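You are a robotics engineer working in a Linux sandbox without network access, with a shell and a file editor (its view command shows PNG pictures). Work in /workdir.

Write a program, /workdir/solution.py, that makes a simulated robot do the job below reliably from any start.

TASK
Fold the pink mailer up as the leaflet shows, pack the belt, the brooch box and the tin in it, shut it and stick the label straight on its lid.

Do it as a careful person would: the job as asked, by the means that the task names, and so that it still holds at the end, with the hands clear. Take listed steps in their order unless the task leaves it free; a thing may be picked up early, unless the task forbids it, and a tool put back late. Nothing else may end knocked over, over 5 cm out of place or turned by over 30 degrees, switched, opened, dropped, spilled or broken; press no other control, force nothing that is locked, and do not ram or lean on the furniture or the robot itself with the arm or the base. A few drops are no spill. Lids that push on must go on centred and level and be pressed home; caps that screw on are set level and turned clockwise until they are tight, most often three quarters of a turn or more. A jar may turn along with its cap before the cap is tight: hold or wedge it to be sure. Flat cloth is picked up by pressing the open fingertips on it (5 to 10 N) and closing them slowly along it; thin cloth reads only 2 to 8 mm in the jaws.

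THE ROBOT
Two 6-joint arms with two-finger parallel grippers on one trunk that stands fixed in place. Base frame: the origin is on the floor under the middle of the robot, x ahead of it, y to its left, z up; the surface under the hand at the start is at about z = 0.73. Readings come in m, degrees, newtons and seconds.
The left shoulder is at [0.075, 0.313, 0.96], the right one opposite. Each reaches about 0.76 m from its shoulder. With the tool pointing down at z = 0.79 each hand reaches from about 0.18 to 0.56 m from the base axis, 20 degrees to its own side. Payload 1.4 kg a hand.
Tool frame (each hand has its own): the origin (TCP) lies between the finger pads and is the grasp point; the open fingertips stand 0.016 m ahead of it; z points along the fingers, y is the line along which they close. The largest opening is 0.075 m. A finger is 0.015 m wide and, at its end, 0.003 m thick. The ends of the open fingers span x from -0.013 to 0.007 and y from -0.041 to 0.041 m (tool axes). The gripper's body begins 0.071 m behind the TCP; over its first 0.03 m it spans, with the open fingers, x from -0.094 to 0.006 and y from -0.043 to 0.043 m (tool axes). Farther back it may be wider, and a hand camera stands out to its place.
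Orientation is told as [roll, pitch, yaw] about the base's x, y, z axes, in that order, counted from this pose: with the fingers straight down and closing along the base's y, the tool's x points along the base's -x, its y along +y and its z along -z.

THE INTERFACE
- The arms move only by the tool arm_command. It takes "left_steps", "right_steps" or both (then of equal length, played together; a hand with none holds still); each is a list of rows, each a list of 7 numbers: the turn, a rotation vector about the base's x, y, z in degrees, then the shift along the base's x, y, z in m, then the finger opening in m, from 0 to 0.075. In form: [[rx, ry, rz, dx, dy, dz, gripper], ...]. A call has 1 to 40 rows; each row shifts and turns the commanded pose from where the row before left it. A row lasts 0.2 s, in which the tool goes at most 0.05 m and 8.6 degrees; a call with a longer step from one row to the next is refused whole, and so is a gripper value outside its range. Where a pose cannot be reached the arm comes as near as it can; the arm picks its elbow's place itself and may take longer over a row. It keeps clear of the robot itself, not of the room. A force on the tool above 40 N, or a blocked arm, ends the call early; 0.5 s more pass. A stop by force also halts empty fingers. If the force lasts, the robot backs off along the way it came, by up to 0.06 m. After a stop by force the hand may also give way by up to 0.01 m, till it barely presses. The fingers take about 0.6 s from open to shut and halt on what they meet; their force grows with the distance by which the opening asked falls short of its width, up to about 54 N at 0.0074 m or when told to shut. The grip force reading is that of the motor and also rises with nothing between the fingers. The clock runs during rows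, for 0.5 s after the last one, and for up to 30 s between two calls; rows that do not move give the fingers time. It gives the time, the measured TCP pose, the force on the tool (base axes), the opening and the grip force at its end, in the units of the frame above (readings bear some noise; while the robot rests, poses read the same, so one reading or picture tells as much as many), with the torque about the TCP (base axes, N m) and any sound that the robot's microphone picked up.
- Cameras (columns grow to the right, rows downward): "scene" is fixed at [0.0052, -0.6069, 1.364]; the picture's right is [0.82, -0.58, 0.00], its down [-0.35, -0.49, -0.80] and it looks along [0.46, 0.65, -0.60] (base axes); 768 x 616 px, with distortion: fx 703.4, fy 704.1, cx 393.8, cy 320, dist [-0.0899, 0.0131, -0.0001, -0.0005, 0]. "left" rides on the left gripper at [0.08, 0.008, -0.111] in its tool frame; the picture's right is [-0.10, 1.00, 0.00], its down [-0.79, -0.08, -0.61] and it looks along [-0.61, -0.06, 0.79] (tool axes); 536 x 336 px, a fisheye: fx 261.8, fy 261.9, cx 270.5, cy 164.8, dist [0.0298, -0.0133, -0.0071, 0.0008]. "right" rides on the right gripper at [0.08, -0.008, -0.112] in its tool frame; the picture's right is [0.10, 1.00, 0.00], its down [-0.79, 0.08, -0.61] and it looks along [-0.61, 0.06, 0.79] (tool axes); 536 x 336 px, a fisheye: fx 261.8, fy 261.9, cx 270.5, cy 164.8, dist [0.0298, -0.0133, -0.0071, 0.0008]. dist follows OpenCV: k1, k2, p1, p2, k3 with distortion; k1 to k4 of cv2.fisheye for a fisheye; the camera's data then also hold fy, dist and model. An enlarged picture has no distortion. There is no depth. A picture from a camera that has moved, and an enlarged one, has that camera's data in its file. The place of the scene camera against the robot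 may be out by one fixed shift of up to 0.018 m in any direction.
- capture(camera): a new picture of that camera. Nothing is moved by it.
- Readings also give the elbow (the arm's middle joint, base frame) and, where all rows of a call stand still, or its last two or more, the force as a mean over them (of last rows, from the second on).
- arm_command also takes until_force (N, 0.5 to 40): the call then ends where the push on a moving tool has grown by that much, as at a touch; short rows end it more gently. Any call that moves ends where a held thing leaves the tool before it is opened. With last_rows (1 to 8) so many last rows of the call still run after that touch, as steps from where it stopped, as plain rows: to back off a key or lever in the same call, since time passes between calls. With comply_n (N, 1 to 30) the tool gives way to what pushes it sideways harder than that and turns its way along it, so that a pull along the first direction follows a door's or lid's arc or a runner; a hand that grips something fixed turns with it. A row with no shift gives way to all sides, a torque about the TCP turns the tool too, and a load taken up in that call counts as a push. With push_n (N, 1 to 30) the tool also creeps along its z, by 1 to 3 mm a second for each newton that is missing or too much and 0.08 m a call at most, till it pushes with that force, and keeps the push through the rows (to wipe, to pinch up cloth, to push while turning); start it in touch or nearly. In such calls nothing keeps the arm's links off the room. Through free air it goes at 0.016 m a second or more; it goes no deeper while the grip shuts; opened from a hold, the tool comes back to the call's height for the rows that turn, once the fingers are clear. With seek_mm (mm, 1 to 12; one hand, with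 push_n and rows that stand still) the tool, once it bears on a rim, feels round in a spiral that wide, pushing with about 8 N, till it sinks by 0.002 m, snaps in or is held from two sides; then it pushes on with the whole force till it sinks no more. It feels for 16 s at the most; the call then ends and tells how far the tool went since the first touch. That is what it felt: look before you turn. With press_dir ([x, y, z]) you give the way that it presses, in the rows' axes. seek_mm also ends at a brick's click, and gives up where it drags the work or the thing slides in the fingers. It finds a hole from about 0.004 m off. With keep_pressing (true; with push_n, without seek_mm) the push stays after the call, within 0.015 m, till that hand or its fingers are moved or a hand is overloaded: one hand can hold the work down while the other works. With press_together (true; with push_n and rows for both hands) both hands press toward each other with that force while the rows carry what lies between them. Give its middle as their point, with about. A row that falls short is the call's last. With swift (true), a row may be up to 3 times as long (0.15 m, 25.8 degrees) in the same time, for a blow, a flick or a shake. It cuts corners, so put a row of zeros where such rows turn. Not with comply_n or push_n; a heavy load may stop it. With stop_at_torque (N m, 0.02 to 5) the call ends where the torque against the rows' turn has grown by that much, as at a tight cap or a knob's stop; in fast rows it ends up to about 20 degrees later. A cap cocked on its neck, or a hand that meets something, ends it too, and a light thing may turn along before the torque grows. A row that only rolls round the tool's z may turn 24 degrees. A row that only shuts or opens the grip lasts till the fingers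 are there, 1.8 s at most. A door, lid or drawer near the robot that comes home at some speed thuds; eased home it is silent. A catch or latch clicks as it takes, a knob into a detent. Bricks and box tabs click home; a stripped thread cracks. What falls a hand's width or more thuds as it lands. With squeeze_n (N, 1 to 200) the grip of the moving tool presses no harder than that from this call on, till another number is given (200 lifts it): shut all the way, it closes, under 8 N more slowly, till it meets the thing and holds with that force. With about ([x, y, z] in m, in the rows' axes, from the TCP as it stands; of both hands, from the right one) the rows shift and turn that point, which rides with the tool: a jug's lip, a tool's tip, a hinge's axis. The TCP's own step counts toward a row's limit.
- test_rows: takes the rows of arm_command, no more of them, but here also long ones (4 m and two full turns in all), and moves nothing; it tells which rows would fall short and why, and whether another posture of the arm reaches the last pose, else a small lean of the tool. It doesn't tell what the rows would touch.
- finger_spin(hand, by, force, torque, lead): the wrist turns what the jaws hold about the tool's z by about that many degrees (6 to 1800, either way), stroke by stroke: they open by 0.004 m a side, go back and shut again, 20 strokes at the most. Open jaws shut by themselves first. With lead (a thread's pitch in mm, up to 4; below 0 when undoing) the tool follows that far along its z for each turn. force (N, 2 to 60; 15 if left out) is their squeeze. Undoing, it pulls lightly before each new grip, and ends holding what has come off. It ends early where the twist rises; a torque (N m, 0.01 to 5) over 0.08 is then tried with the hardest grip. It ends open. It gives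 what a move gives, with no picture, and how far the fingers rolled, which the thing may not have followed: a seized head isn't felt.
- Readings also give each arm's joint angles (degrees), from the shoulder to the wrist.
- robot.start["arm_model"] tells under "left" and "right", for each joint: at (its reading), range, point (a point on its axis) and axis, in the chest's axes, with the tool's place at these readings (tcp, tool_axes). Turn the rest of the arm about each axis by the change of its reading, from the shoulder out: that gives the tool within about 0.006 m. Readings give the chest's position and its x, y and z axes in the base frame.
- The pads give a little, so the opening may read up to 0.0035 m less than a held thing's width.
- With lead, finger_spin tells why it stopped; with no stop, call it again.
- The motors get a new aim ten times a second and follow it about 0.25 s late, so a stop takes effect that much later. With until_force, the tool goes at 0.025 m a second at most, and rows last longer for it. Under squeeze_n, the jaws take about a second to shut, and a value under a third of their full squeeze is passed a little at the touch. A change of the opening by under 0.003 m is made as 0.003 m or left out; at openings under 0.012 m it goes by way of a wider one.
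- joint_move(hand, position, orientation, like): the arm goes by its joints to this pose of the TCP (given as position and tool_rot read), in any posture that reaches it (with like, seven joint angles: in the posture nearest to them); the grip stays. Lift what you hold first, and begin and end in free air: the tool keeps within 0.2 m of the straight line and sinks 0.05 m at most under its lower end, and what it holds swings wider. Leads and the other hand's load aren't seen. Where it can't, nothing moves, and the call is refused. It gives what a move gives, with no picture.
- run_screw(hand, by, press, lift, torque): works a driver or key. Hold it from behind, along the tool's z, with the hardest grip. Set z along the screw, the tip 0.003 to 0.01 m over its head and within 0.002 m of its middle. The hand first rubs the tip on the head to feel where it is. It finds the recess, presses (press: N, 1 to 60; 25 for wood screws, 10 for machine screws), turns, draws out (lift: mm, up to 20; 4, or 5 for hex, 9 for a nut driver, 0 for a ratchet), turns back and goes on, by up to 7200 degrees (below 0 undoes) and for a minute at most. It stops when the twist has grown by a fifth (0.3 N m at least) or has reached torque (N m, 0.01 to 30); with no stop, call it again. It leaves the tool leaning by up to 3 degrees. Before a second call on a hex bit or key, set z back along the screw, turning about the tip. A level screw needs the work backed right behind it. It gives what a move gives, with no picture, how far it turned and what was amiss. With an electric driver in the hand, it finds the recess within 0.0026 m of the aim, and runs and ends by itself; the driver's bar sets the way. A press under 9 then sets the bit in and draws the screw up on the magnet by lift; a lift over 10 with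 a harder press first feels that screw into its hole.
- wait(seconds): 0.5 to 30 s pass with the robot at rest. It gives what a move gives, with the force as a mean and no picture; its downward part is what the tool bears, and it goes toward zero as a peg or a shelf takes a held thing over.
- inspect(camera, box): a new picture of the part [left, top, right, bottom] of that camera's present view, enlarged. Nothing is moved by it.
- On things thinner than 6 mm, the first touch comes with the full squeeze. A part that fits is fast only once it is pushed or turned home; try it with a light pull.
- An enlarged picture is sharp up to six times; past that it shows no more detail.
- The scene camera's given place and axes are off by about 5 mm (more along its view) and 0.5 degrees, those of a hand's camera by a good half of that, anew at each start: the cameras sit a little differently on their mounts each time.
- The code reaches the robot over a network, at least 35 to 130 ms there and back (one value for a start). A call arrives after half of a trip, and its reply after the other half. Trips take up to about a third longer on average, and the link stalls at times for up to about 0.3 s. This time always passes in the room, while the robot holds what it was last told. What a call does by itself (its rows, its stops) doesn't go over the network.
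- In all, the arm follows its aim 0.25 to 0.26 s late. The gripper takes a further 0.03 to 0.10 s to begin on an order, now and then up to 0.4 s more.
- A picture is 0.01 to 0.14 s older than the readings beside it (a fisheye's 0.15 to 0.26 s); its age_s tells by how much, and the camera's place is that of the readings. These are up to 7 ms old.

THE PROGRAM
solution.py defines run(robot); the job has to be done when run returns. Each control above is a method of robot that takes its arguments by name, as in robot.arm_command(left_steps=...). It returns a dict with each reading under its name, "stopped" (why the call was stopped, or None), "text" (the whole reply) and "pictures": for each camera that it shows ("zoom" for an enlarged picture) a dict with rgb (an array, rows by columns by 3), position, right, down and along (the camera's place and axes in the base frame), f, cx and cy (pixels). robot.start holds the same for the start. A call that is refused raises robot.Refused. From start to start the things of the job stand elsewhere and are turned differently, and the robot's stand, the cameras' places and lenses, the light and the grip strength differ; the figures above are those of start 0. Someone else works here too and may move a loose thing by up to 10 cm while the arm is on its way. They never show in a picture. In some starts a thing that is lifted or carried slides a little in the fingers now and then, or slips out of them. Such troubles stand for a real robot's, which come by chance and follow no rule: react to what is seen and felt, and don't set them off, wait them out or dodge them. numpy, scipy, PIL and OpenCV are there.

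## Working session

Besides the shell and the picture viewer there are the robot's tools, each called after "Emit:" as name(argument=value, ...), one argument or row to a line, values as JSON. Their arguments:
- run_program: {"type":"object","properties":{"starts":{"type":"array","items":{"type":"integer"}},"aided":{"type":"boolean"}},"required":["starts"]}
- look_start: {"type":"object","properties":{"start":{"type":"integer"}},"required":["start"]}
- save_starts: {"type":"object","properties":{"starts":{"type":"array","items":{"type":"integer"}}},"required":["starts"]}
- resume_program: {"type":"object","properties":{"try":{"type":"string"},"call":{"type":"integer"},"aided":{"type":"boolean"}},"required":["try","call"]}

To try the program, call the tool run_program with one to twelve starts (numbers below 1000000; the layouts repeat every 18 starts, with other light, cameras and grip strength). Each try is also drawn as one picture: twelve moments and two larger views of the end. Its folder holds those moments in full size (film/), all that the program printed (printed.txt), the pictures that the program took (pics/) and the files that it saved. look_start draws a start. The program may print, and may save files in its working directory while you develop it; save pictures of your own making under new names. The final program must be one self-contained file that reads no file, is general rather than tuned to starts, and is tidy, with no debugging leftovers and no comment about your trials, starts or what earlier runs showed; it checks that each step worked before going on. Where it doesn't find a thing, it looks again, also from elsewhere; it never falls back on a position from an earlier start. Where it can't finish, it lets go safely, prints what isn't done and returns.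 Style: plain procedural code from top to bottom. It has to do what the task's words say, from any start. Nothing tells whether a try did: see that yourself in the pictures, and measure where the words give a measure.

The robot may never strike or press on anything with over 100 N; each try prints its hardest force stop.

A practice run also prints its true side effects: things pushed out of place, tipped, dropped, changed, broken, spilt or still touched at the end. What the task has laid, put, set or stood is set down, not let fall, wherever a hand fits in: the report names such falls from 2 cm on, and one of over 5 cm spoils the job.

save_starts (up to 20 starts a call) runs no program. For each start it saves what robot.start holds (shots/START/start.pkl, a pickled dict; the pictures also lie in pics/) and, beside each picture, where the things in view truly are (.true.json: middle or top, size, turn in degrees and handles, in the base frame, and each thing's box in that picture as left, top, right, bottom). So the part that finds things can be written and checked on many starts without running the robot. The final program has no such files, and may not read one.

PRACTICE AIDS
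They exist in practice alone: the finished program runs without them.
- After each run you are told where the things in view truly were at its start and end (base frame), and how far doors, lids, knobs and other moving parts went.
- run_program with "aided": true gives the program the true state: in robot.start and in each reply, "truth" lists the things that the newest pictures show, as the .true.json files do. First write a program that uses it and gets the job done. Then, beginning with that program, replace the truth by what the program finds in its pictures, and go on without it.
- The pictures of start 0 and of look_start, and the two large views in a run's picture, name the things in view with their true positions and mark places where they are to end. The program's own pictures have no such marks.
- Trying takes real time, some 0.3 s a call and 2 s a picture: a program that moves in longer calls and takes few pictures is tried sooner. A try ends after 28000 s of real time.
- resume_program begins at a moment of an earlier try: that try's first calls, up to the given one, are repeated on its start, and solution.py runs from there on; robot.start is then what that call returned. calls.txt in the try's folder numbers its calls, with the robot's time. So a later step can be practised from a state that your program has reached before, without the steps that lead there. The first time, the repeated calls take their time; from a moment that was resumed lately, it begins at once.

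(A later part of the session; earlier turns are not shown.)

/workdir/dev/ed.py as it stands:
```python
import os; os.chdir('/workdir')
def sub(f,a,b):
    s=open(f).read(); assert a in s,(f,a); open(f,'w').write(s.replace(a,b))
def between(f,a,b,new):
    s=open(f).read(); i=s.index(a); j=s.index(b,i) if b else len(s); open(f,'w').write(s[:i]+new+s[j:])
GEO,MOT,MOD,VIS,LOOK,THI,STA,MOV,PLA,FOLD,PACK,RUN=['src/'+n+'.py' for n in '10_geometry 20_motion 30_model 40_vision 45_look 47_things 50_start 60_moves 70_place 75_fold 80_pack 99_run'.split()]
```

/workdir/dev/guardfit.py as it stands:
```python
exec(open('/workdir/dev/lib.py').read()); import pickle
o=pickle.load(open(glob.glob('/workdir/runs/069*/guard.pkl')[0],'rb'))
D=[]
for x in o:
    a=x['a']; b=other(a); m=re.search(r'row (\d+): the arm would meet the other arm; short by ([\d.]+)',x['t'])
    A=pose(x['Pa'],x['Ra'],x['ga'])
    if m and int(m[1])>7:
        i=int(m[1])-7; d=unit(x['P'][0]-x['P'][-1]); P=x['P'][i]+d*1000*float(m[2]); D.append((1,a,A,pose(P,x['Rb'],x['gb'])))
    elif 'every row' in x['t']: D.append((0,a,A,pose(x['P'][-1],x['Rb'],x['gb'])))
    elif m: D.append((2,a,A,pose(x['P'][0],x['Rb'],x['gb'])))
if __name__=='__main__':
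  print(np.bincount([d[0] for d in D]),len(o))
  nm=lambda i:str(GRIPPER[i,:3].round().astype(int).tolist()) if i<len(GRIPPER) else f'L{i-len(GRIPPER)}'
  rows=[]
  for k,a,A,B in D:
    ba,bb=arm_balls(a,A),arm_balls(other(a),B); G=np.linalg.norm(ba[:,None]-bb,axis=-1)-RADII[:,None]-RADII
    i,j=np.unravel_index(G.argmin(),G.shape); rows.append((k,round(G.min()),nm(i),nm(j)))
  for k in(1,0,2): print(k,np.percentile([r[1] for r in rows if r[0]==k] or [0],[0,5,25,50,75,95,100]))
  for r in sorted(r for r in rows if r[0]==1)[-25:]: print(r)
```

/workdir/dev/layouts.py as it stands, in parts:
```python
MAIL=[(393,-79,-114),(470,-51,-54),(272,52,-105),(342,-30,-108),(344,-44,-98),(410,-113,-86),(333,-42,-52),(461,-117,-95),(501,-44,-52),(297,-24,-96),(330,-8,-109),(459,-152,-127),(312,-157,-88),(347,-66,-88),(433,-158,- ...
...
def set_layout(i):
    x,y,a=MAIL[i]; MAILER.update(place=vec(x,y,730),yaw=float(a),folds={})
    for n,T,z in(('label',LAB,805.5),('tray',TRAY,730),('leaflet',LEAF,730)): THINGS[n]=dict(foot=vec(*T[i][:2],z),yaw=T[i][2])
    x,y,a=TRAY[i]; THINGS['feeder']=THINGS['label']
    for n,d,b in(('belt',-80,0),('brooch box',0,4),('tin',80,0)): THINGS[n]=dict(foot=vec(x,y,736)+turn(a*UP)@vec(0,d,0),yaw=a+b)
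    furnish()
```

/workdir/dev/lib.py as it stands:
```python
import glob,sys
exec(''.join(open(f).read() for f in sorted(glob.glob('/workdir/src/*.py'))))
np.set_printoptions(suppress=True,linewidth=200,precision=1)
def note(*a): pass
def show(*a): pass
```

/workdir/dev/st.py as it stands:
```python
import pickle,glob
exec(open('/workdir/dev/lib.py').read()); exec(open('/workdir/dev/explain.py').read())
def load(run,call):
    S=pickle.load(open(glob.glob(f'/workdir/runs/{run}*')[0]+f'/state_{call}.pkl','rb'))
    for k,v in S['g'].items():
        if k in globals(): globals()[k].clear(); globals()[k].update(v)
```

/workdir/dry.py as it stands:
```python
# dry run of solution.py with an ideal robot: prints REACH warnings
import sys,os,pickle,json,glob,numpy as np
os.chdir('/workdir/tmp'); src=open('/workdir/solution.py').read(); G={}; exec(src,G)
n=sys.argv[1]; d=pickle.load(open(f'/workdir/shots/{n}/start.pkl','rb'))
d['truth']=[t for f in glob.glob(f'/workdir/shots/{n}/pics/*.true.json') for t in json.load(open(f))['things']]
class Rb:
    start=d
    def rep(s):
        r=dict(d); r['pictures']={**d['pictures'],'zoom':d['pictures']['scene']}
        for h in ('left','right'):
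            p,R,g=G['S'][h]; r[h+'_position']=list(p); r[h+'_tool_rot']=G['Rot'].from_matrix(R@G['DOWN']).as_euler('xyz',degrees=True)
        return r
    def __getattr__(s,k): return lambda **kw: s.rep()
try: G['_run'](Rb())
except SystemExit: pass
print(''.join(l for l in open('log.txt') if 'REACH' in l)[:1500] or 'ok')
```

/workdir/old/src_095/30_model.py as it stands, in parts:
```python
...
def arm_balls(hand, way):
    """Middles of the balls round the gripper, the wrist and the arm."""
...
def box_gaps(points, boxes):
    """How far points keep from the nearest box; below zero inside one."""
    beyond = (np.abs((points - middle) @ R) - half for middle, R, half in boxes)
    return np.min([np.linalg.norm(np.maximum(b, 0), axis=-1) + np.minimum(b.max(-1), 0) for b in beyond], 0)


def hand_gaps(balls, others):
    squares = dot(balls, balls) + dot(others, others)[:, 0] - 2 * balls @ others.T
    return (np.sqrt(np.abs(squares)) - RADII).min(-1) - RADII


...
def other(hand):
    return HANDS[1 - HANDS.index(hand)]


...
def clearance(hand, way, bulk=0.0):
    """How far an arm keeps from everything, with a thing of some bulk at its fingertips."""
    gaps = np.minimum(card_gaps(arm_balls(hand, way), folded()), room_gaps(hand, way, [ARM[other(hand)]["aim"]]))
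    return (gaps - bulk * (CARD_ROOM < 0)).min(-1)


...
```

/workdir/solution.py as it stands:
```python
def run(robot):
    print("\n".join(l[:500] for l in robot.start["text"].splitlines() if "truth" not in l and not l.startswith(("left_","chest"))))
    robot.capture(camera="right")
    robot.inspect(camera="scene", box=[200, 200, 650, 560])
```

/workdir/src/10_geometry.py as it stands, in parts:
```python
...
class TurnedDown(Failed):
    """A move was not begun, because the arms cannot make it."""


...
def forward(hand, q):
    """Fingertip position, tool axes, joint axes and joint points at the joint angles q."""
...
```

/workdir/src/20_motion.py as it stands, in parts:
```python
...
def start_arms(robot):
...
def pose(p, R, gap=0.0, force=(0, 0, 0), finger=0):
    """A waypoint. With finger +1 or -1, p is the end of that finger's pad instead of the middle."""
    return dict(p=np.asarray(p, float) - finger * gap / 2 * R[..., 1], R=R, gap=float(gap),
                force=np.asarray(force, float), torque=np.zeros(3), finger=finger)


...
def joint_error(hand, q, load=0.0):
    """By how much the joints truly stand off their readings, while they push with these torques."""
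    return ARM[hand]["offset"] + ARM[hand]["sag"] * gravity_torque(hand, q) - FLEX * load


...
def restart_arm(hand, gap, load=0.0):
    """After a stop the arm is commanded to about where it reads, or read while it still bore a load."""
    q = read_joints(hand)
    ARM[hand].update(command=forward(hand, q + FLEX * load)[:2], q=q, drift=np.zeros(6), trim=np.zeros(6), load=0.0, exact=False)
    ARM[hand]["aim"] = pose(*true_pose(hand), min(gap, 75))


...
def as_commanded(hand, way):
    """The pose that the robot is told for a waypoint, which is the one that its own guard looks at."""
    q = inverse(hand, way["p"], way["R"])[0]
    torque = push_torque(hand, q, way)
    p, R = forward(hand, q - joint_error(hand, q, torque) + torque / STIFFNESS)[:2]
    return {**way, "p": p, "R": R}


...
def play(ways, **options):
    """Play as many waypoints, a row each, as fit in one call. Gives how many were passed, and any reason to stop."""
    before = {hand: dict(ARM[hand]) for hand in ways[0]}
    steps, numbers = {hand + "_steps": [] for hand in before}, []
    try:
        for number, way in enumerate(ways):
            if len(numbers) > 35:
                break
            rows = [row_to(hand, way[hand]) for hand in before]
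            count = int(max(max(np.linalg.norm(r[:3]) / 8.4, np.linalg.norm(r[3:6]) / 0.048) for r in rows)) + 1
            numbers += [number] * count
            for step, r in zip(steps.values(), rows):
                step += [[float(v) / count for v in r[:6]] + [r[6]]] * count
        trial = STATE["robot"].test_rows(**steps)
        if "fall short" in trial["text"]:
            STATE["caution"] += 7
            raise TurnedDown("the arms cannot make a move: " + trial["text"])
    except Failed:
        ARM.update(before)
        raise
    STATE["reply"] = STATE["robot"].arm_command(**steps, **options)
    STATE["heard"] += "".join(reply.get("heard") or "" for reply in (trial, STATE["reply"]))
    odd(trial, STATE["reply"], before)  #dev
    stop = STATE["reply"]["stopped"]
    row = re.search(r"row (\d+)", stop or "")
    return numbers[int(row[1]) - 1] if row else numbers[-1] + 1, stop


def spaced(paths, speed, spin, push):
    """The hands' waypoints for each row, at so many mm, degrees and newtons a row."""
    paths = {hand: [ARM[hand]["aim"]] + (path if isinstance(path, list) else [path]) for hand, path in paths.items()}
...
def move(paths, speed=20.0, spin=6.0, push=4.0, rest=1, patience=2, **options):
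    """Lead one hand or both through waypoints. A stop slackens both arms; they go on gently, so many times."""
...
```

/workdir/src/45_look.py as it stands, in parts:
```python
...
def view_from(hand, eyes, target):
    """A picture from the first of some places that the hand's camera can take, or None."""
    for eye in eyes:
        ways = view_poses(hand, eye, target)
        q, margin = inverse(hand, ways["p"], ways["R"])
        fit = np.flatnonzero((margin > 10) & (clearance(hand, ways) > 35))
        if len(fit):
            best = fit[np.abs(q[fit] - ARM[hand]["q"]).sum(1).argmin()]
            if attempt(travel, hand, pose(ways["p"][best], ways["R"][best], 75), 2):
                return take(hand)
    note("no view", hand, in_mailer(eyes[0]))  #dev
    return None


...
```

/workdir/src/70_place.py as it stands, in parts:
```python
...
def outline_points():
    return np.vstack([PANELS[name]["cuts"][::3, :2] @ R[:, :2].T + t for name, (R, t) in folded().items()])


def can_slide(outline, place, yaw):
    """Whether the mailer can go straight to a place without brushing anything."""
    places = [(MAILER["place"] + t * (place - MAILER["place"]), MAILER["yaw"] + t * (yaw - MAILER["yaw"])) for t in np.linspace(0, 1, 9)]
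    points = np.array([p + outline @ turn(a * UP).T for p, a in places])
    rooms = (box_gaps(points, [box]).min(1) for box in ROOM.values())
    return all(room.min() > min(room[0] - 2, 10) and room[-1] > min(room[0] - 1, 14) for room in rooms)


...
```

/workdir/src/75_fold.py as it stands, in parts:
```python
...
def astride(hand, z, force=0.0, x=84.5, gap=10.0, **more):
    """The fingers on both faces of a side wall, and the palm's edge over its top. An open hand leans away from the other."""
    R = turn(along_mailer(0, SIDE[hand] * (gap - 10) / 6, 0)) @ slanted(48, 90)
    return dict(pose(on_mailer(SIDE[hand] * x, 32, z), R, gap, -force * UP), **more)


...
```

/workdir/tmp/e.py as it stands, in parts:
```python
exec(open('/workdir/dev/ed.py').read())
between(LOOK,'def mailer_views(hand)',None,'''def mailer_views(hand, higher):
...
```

Emit:
resume_program(
  try="095_start64",
  call=901,
)

```text
start 64: the program ran to its end; ended at 1064 s after 2 calls; force stops 0; side effects: order box left side is still touched; order box left inner is still touched; order box left roll is still touched; picture: runs/100_start64/film.png
truly, at the start (base frame, m): pink mailer middle [0.33, -0.008, 0.731], turned -109.0 degrees; belt middle [0.605, 0.311, 0.744], turned 79.0 degrees; pink mailer inside top [0.334, -0.009, 0.733], turned -109.0 degrees; brooch box middle [0.526, 0.326, 0.744], turned 83.0 degrees; tin middle [0.448, 0.341, 0.744], turned 79.0 degrees; label middle [0.421, -0.247, 0.805], turned -110.0 degrees; label feeder middle [0.464, -0.262, 0.767], turned -110.0 degrees; yellow t-shirt middle [0.585, -0.525, 0.736], its own corners (two of the hem, then the upper outer ends) [[0.419, -0.649, 0.732], [0.751, -0.649, 0.732],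 [0.654, -0.546, 0.735], [0.516, -0.541, 0.735]], the middle of its top edge [0.585, -0.625, 0.736], 51% lying open; pink mailer right inner wall middle [0.268, -0.183, 0.731], turned to 0.0 degrees (shut 90.0, open 0.0); pink mailer right lid wing middle [0.455, -0.157, 0.731], turned to 0.0 degrees (shut 90.0, open 0.0); pink mailer right wall top middle [0.279, -0.152, 0.731], turned to 0.0 degrees (shut 90.0, open 0.0); pink mailer right back ear middle [0.372, -0.138, 0.731], turned to 0.0 degrees (shut 90.0, open 0.0); pink mailer right outer wall middle [0.29, -0.12, 0.731], turned to -0.0 degrees (shut 90.0, open 0.0); order tray middle [0.526, 0.326, 0.736], turned 79.0 degrees
truly, at the end (base frame, m): pink mailer middle [0.349, -0.073, 0.732], turned -91.0 degrees; belt middle [0.605, 0.311, 0.744], turned 79.0 degrees; pink mailer inside top [0.353, -0.073, 0.733], turned -91.0 degrees; brooch box middle [0.526, 0.326, 0.744], turned 83.0 degrees; tin middle [0.448, 0.341, 0.744], turned 79.0 degrees; label middle [0.421, -0.247, 0.805], turned -110.0 degrees; pink mailer left outer wall middle [0.351, 0.015, 0.762], turned to 90.0 degrees (shut 90.0, open 0.0); pink mailer left inner wall middle [0.351, 0.009, 0.763], turned to 91.3 degrees (shut 90.0, open 0.0); pink mailer left wall top middle [0.351, 0.012, 0.793], turned to 89.3 degrees (shut 90.0, open 0.0); pink mailer back wall middle [0.404, -0.074, 0.762], turned to 88.8 degrees (shut 90.0, open 0.0); pink mailer left lid wing middle [0.408, 0.025, 0.845], turned to -0.7 degrees (shut 90.0, open 0.0); pink mailer front wall middle [0.294, -0.072, 0.762], turned to 87.9 degrees (shut 90.0, open 0.0); pink mailer lid middle [0.406, -0.074, 0.845], turned to -0.2 degrees (shut 90.0, open 0.0);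 pink mailer right back ear middle [0.378, -0.159, 0.761], turned to 88.5 degrees (shut 90.0, open 0.0); pink mailer right front ear middle [0.316, -0.157, 0.762], turned to 89.8 degrees (shut 90.0, open 0.0); pink mailer tuck flap middle [0.407, -0.074, 0.924], turned to 0.7 degrees (shut 90.0, open 0.0)
truly, parts that move: pink mailer right inner wall turns from 90 (shut) to 0 (open) degrees: 0 at the start, 0 to 0.4 on the way, 0.4 at the end; pink mailer right lid wing turns from 90 (shut) to 0 (open) degrees: 0 at the start, 0 to 0.4 on the way, 0.4 at the end; pink mailer right wall top turns from 90 (shut) to 0 (open) degrees: 0 at the start, 0 to 1.1 on the way, 1.1 at the end; pink mailer right back ear turns from 90 (shut) to 0 (open) degrees: 0 at the start, 0 to 88.7 on the way, 88.5 at the end; pink mailer right outer wall turns from 90 (shut) to 0 (open) degrees: -0 at the start, -0 to -0 on the way, -0 at the end; pink mailer left lid wing turns from 90 (shut) to 0 (open) degrees: -0.8 at the start, -0.8 to -0.7 on the way, -0.7 at the end; pink mailer left wall top turns from 90 (shut) to 0 (open) degrees: 88 at the start, 88 to 89.3 on the way, 89.3 at the end; pink mailer left outer wall turns from 90 (shut) to 0 (open) degrees: 89.5 at the start, 89.5 to 90 on the way, 90 at the end
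time: 1063.6
right_position: [0.2274, -0.3775, 0.9896]
right_tool_rot: [-0.7, 3.8, -2.7]
right_wrist_force: [-1.2, 1.6, -0.5]
right_wrist_torque: [-0.09, -0.02, 0.06]
right_finger_gap: 0.075
right_grasp_force: 0.0
right_joint angles: [-19.4, -6.9, 0.0, 109.6, 80.7, 91.7, -16.6]
right_elbow: [0.049, -0.2959, 1.2219]
right joints allow a turn about the tool's z of: [150.0, -100.0]
```

Emit:
resume_program(
  try="095_start64",
  call=898,
)

```text
start 64: the program ran to its end; ended at 1059 s after 2 calls; force stops 0; side effects: order box left side is still touched; order box left inner is still touched; order box left roll is still touched; picture: runs/101_start64/film.png
truly, at the start (base frame, m): pink mailer middle [0.33, -0.008, 0.731], turned -109.0 degrees; belt middle [0.605, 0.311, 0.744], turned 79.0 degrees; pink mailer inside top [0.334, -0.009, 0.733], turned -109.0 degrees; brooch box middle [0.526, 0.326, 0.744], turned 83.0 degrees; tin middle [0.448, 0.341, 0.744], turned 79.0 degrees; label middle [0.421, -0.247, 0.805], turned -110.0 degrees; label feeder middle [0.464, -0.262, 0.767], turned -110.0 degrees; yellow t-shirt middle [0.585, -0.525, 0.736], its own corners (two of the hem, then the upper outer ends) [[0.419, -0.649, 0.732], [0.751, -0.649, 0.732], [0.654, -0.546, 0.735], [0.516, -0.541, 0.735]], the middle of its top edge [0.585, -0.625, 0.736], 51% lying open; pink mailer right inner wall middle [0.268, -0.183, 0.731], turned to 0.0 degrees (shut 90.0, open 0.0); pink mailer right lid wing middle [0.455, -0.157, 0.731], turned to 0.0 degrees (shut 90.0, open 0.0); pink mailer right wall top middle [0.279, -0.152, 0.731], turned to 0.0 degrees (shut 90.0, open 0.0); pink mailer right back ear middle [0.372, -0.138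, 0.731], turned to 0.0 degrees (shut 90.0, open 0.0); pink mailer right outer wall middle [0.29, -0.12, 0.731], turned to -0.0 degrees (shut 90.0, open 0.0); order tray middle [0.526, 0.326, 0.736], turned 79.0 degrees
truly, at the end (base frame, m): pink mailer middle [0.349, -0.073, 0.732], turned -91.0 degrees; belt middle [0.605, 0.311, 0.744], turned 79.0 degrees; pink mailer inside top [0.353, -0.073, 0.733], turned -91.0 degrees; brooch box middle [0.526, 0.326, 0.744], turned 83.0 degrees; tin middle [0.448, 0.341, 0.744], turned 79.0 degrees; label middle [0.421, -0.247, 0.805], turned -110.0 degrees; pink mailer left outer wall middle [0.351, 0.015, 0.762], turned to 90.0 degrees (shut 90.0, open 0.0); pink mailer left wall top middle [0.351, 0.012, 0.793], turned to 89.2 degrees (shut 90.0, open 0.0); pink mailer back wall middle [0.404, -0.074, 0.762], turned to 88.8 degrees (shut 90.0, open 0.0); pink mailer left lid wing middle [0.408, 0.025, 0.845], turned to -0.7 degrees (shut 90.0, open 0.0); pink mailer front wall middle [0.294, -0.072, 0.762], turned to 87.9 degrees (shut 90.0, open 0.0); pink mailer lid middle [0.406, -0.074, 0.845], turned to -0.2 degrees (shut 90.0, open 0.0); pink mailer tuck flap middle [0.408, -0.074, 0.924], turned to 0.7 degrees (shut 90.0, open 0.0); pink mailer right back ear middle [0.378, -0.159, 0.761], turned to 88.5 degrees (shut 90.0, open 0.0); pink mailer right front ear middle [0.316, -0.157, 0.762], turned to 89.8 degrees (shut 90.0, open 0.0); pink mailer right outer wall middle [0.347, -0.192, 0.732], turned to 0.3 degrees (shut 90.0, open 0.0)
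truly, parts that move: pink mailer right inner wall turns from 90 (shut) to 0 (open) degrees: 0 at the start, 0 to 0.4 on the way, 0.4 at the end; pink mailer right lid wing turns from 90 (shut) to 0 (open) degrees: 0 at the start, 0 to 0.4 on the way, 0.4 at the end; pink mailer right wall top turns from 90 (shut) to 0 (open) degrees: 0 at the start, 0 to 1.1 on the way, 1.1 at the end; pink mailer right back ear turns from 90 (shut) to 0 (open) degrees: 0 at the start, 0 to 88.7 on the way, 88.5 at the end; pink mailer right outer wall turns from 90 (shut) to 0 (open) degrees: -0 at the start, -0 to 0.3 on the way, 0.3 at the end; pink mailer left lid wing turns from 90 (shut) to 0 (open) degrees: -0.8 at the start, -0.8 to -0.7 on the way, -0.7 at the end; pink mailer left wall top turns from 90 (shut) to 0 (open) degrees: 88 at the start, 88 to 89.2 on the way, 89.2 at the end; pink mailer left outer wall turns from 90 (shut) to 0 (open) degrees: 89.5 at the start, 89.5 to 90 on the way, 90 at the end
time: 1058.8
right_position: [0.3137, -0.0987, 1.0486]
right_tool_rot: [-14.3, 22.6, 121.7]
right_wrist_force: [0.2, 0.0, 1.0]
right_wrist_torque: [-0.03, 0.02, 0.01]
right_finger_gap: 0.075
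right_grasp_force: 0.0
right_joint angles: [58.3, 8.6, 0.0, 87.6, 80.4, 116.3, -67.2]
right_elbow: [0.091, -0.2499, 1.2209]
right hand out of reach, approached as far as the arm can: row 15 (row 15: the arm would meet the other arm; short by 0.01 m and 0.0 degrees)
right joints allow a turn about the tool's z of: [200.0, -50.0]
```

```bash
cd /workdir && export OMP_NUM_THREADS=1 OPENBLAS_NUM_THREADS=1; python3 - <<'E'
exec(open('/workdir/dev/st.py').read())
load('095_start64',870)
MAILER.update(place=vec(350,-60,730.4),yaw=-90.)
L=dict(astride('left',16,10,shut=0))
names=[f'g{g[:3].round().astype(int)}' for g in GRIPPER]+['motor']+[f'link{i}' for i in range(len(LINK_BALLS))]
for t in np.linspace(0,1,7):
    q=vec(8,4,112,58,64,-93)*(1-t)+t*vec(57,8,96,72,116,-68)
    p,R=forward('right',q+joint_error('right',q)*0)[:2]; w=pose(p,R,75)
    o=[]
    for a,b in ((w,L),(as_commanded('right',w),as_commanded('left',L))):
        A,B=arm_balls('right',a),arm_balls('left',b)
        D=np.linalg.norm(A[:,None]-B,axis=2)-RADII[:,None]-RADII; i,k=np.unravel_index(D.argmin(),D.shape)
        o.append(f'{D.min():.0f} {names[i]} {names[k]}')
    print(round(t,2),*o,sep=' | ')
E
cat dev/guardfit2.py | head -40; grep -h "meet the other" runs/0[89]*/log.txt | wc -l;  grep -l "meet the other" runs/0[89]*/log.txt
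```

```text
0.0 | 125 g[-79  14 -70] motor | 146 g[-79  14 -70] motor
0.17 | 102 g[-79 -14 -70] motor | 127 g[-79  14 -70] motor
0.33 | 75 g[-79 -14 -70] motor | 108 g[-79 -14 -70] motor
0.5 | 52 g[-79 -14 -70] motor | 88 g[-79 -14 -70] motor
0.67 | 37 g[-79 -14 -70] motor | 75 g[-79 -14 -70] motor
0.83 | 35 g[-79 -14 -70] motor | 72 g[-79 -14 -70] motor
1.0 | 45 motor link4 | 50 motor link4
src=open('/workdir/dev/guardfit.py').read().split("if __name__")[0]; exec(src)
def fr(h,W):
    q=inverse(h,W['p'],W['R'])[0]; p,R,ax,J=forward(h,q); link=unit(J[4]-J[3]); k=-SIDE[h]*ax[4]; fore=unit(J[3]-J[2])
    return [p,J[4],J[3]],[R,np.stack([link,k,cross(link,k)],-1),np.stack([fore,cross(fore,ax[2]),ax[2]],-1)],W['gap']
D=[d for d in D if d[0]<2]; K=np.array([d[0] for d in D])
def pack(F): return np.array([f[0] for f in F]),np.array([f[1] for f in F]),np.array([f[2] for f in F])
A=pack([fr(d[1],d[2]) for d in D]); B=pack([fr(other(d[1]),d[3]) for d in D])
groups=np.r_[[0 if g[4] and g[2]>-60 else 1 if g[4] else 2 if g[2]==-102 else 3 if g[0]==-ROLL_OFFSET else 4 if g[3]==12 else 5 for g in GRIPPER]]
init=np.array([[0,64,0,38],[0,64,0,30],[-37,0,0,46],[-37,40,0,35],[-74,0,0,46],[-50,0,0,46],[-100,0,0,46],[-150,0,0,46]],float); fid=[1,1,1,1,1,2,2,2]
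init[1,:2]=(-25,70)
def gaps(x):
    E=init+x[6:].reshape(-1,4)*(1,1,0,1); r=np.r_[GRIPPER[:,3]+x[:6][groups],E[:,3]]
    def balls(S):
        o,R,g=S; loc=GRIPPER[:,:3]+g[:,None,None]*GRIPPER[:,4:]*(0,.5,0)
        return np.concatenate([o[:,:1]+loc@R[:,0].swapaxes(1,2),o[:,fid]+np.einsum('nkij,kj->nki',R[:,fid],E[:,:3])],1)
    a,b=balls(A),balls(B); G=np.sqrt(np.abs((a*a).sum(-1)[:,:,None]+(b*b).sum(-1)[:,None]-2*a@b.swapaxes(1,2)))-r[:,None]-r
    return G.reshape(len(G),-1).min(1)
def res(x):
    g=gaps(x); return np.r_[np.where(K==1,np.where(g>0,g,g*.6),np.minimum(g,0)*.3)/3,x/15]
s=least_squares(res,np.zeros(6+init.size),loss='soft_l1',max_nfev=40,diff_step=None); g=gaps(s.x)
print(s.x[:6]); print(init+s.x[6:].reshape(-1,4))
for k in(1,0): print(k,np.percentile(g[K==k],[0,5,25,50,75,95,100]))
30
runs/083_start42/log.txt
runs/083_start47/log.txt
runs/083_start48/log.txt
runs/085_start40/log.txt
runs/089_start55/log.txt
runs/092_start64/log.txt
runs/092_start65/log.txt
runs/092_start73/log.txt
runs/095_start64/log.txt
```

```bash
cd /workdir && python3 - <<'E'
exec(open('/workdir/dev/ed.py').read())
sub(MOT,'''    stop = STATE["reply"]["stopped"]
    row =''','''    stop = STATE["reply"]["stopped"]
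    short = [hand for hand in before if hand + " hand out of reach" in STATE["reply"]["text"]]
    if short and not stop:
        for hand in short:
            restart_arm(hand, ARM[hand]["aim"]["gap"])
        raise TurnedDown(f"the {short[0]} arm fell short of its way")
    row =''')
sub(GEO,'"""A move was not begun, because the arms cannot make it."""','"""The arms cannot make a move."""')
sub(LOOK,'''        fit = np.flatnonzero((margin > 10) & (clearance(hand, ways) > 35))
''','''        apart = hand_gaps(arm_balls(hand, ways), arm_balls(other(hand), ARM[other(hand)]["aim"])).min(-1)
        fit = np.flatnonzero((margin > 10) & (clearance(hand, ways) > 35) & (apart > 65))
''')
sub(PLA,'''    """Whether the mailer can go straight to a place without brushing anything."""
''','''    """Whether the mailer can go straight to a place without brushing anything, or getting a flap under the label's free end."""
    outline = np.vstack([outline, outline + 72 * UP])
''')
E
export OMP_NUM_THREADS=1 OPENBLAS_NUM_THREADS=1; cat dev/dryall.sh; python3 - <<'E'
exec(open('/workdir/dev/lib.py').read()); exec(open('/workdir/dev/layouts.py').read())
import pickle
class Rb:
    start=pickle.load(open('/workdir/shots/16/start.pkl','rb'))
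for i in range(18):
    start_arms(Rb()); set_layout(i); o=outline_points()
    print(i,MAIL[i],{n:round(float(box_gaps(o+72*UP*(n=='label'),[b]).min())) for n,b in ROOM.items() if n in('label','feeder','tray','leaflet')})
E
```

```text
#!/bin/bash
# dryall.sh last [A B]
export OMP_NUM_THREADS=1 OPENBLAS_NUM_THREADS=1; cd /workdir
python3 dev/dry.py ${2:-0,1,2,3,4,5,6,7,8} $1 > tmp/d1.txt 2>&1 & python3 dev/dry.py ${3:-9,10,11,12,13,14,15,16,17} $1 > tmp/d2.txt 2>&1; wait
cat tmp/d1.txt tmp/d2.txt | sed -E 's/ +/ /g; s/ 730\.//g; s/do_//; s/\[ /[/g; s/(place [0-9]+ \[[^]]*\] -?[0-9]+ [01])( [rph][LR][0-9]+)* place [0-9]+ \[[^]]*\] -?[0-9]+ [01] /\1\2 /; s/ [rph][LR][0-9]{1,2}\b//g; s/place /@/g; s/ \([0-9]+s\)//; s/\.([] ])/\1/g' | awk '/^layout/{printf "\n%s",$0;next}{printf " |%s",$0}'; echo
0 (393, -79, -114) {'tray': 59, 'leaflet': 10, 'feeder': 36, 'label': 68}
1 (470, -51, -54) {'tray': 62, 'leaflet': 45, 'feeder': 70, 'label': 102}
2 (272, 52, -105) {'tray': 26, 'leaflet': 25, 'feeder': 51, 'label': 92}
3 (342, -30, -108) {'tray': 57, 'leaflet': 41, 'feeder': 5, 'label': 33}
4 (344, -44, -98) {'tray': 71, 'leaflet': 25, 'feeder': 27, 'label': 54}
5 (410, -113, -86) {'tray': 112, 'leaflet': 52, 'feeder': 36, 'label': 82}
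6 (333, -42, -52) {'tray': 34, 'leaflet': 51, 'feeder': 31, 'label': 63}
7 (461, -117, -95) {'tray': 46, 'leaflet': 25, 'feeder': 47, 'label': 79}
8 (501, -44, -52) {'tray': 67, 'leaflet': 17, 'feeder': 39, 'label': 105}
9 (297, -24, -96) {'tray': 58, 'leaflet': 36, 'feeder': 31, 'label': 39}
10 (330, -8, -109) {'tray': 93, 'leaflet': 43, 'feeder': 8, 'label': 40}
11 (459, -152, -127) {'tray': 107, 'leaflet': 35, 'feeder': 21, 'label': 57}
12 (312, -157, -88) {'tray': 103, 'leaflet': 35, 'feeder': 37, 'label': 63}
13 (347, -66, -88) {'tray': 74, 'leaflet': 35, 'feeder': 10, 'label': 1}
14 (433, -158, -78) {'tray': 24, 'leaflet': 11, 'feeder': 24, 'label': 51}
15 (377, -116, -81) {'tray': 29, 'leaflet': 47, 'feeder': 6, 'label': 17}
16 (414, -95, -99) {'tray': 135, 'leaflet': 37, 'feeder': 33, 'label': 27}
17 (442, -47, -81) {'tray': 146, 'leaflet': 44, 'feeder': -2, 'label': 1}
```

```bash
cd /workdir && ls && wc -l src/*.py && cat build.sh && cat dev/dryall.sh && ls runs | tail -15
```

```text
build.sh
dev
devwrap.py
dry.py
exp.py
exp2.py
exp3.py
lg.sh
lib0.py
lid.sh
mont.py
old
pics
r.sh
res.sh
runs
shots
solution.py
src
start0
tmp
vis0.py
   171 src/10_geometry.py
   211 src/20_motion.py
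   375 src/30_model.py
   271 src/40_vision.py
   192 src/44_fit.py
    46 src/45_look.py
   144 src/47_things.py
    88 src/50_start.py
   207 src/60_moves.py
   199 src/70_place.py
   419 src/75_fold.py
   407 src/80_pack.py
    97 src/99_run.py
  2827 total
#!/bin/bash
# build.sh [run call ...]   (STOP=n: stop before step n; EXP="files" are appended)
cd /workdir; R=""
while [ -n "$1" ]; do R="$R('$(ls -d /workdir/runs/$1*|head -1)',$2),"; shift 2; done
(cat src/*.py dev/devlib.py $EXP; echo; echo "RESUME=[$R]; STOP=${STOP-99}"; cat devwrap.py) > solution.py
#!/bin/bash
# dryall.sh last [A B]
export OMP_NUM_THREADS=1 OPENBLAS_NUM_THREADS=1; cd /workdir
python3 dev/dry.py ${2:-0,1,2,3,4,5,6,7,8} $1 > tmp/d1.txt 2>&1 & python3 dev/dry.py ${3:-9,10,11,12,13,14,15,16,17} $1 > tmp/d2.txt 2>&1; wait
cat tmp/d1.txt tmp/d2.txt | sed -E 's/ +/ /g; s/ 730\.//g; s/do_//; s/\[ /[/g; s/(place [0-9]+ \[[^]]*\] -?[0-9]+ [01])( [rph][LR][0-9]+)* place [0-9]+ \[[^]]*\] -?[0-9]+ [01] /\1\2 /; s/ [rph][LR][0-9]{1,2}\b//g; s/place /@/g; s/ \([0-9]+s\)//; s/\.([] ])/\1/g' | awk '/^layout/{printf "\n%s",$0;next}{printf " |%s",$0}'; echo
095_start71
095_start72
095_start75
095_start76
095_start77
095_start78
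095_start79
095_start80
095_start81
096_start64
097_start64
098_start64
099_start64
100_start64
101_start64
```

```bash
cd /workdir && ./build.sh && time LOOK=1 timeout 570 dev/dryall.sh 99 10,13,0 15,17,1
```

```text
layout 10 (330, -8, -109) | front_wall @180 [350 30] -74 0 no view right [70 -30 500] FAILED the mailer cannot be made out
layout 13 (347, -66, -88) | front_wall @155 [358 -45] -90 0 FAILED the mailer cannot be made out
layout 0 (393, -79, -114) | front_wall @163 [374 -30] -90 0 FAILED the mailer cannot be made out
layout 15 (377, -116, -81) | front_wall @28 [377 -116] -81 0 no view left [-70 -30 500] no view right [270 50 350] no view right [70 -30 500] FAILED the mailer cannot be made out
layout 17 (442, -47, -81) | front_wall @74 [442 -47] -81 0 no view right [270 50 350] no view right [70 -30 500] FAILED the mailer cannot be made out
layout 1 (470, -51, -54) | front_wall @226 [470 -51] -54 0 no view right [270 50 230] no view right [270 50 290] no view left [-70 -30 500] no view right [270 50 350] no view right [70 -30 500] FAILED the mailer cannot be made out
real	1m6.148s
user	1m6.051s
sys	0m5.663s
```

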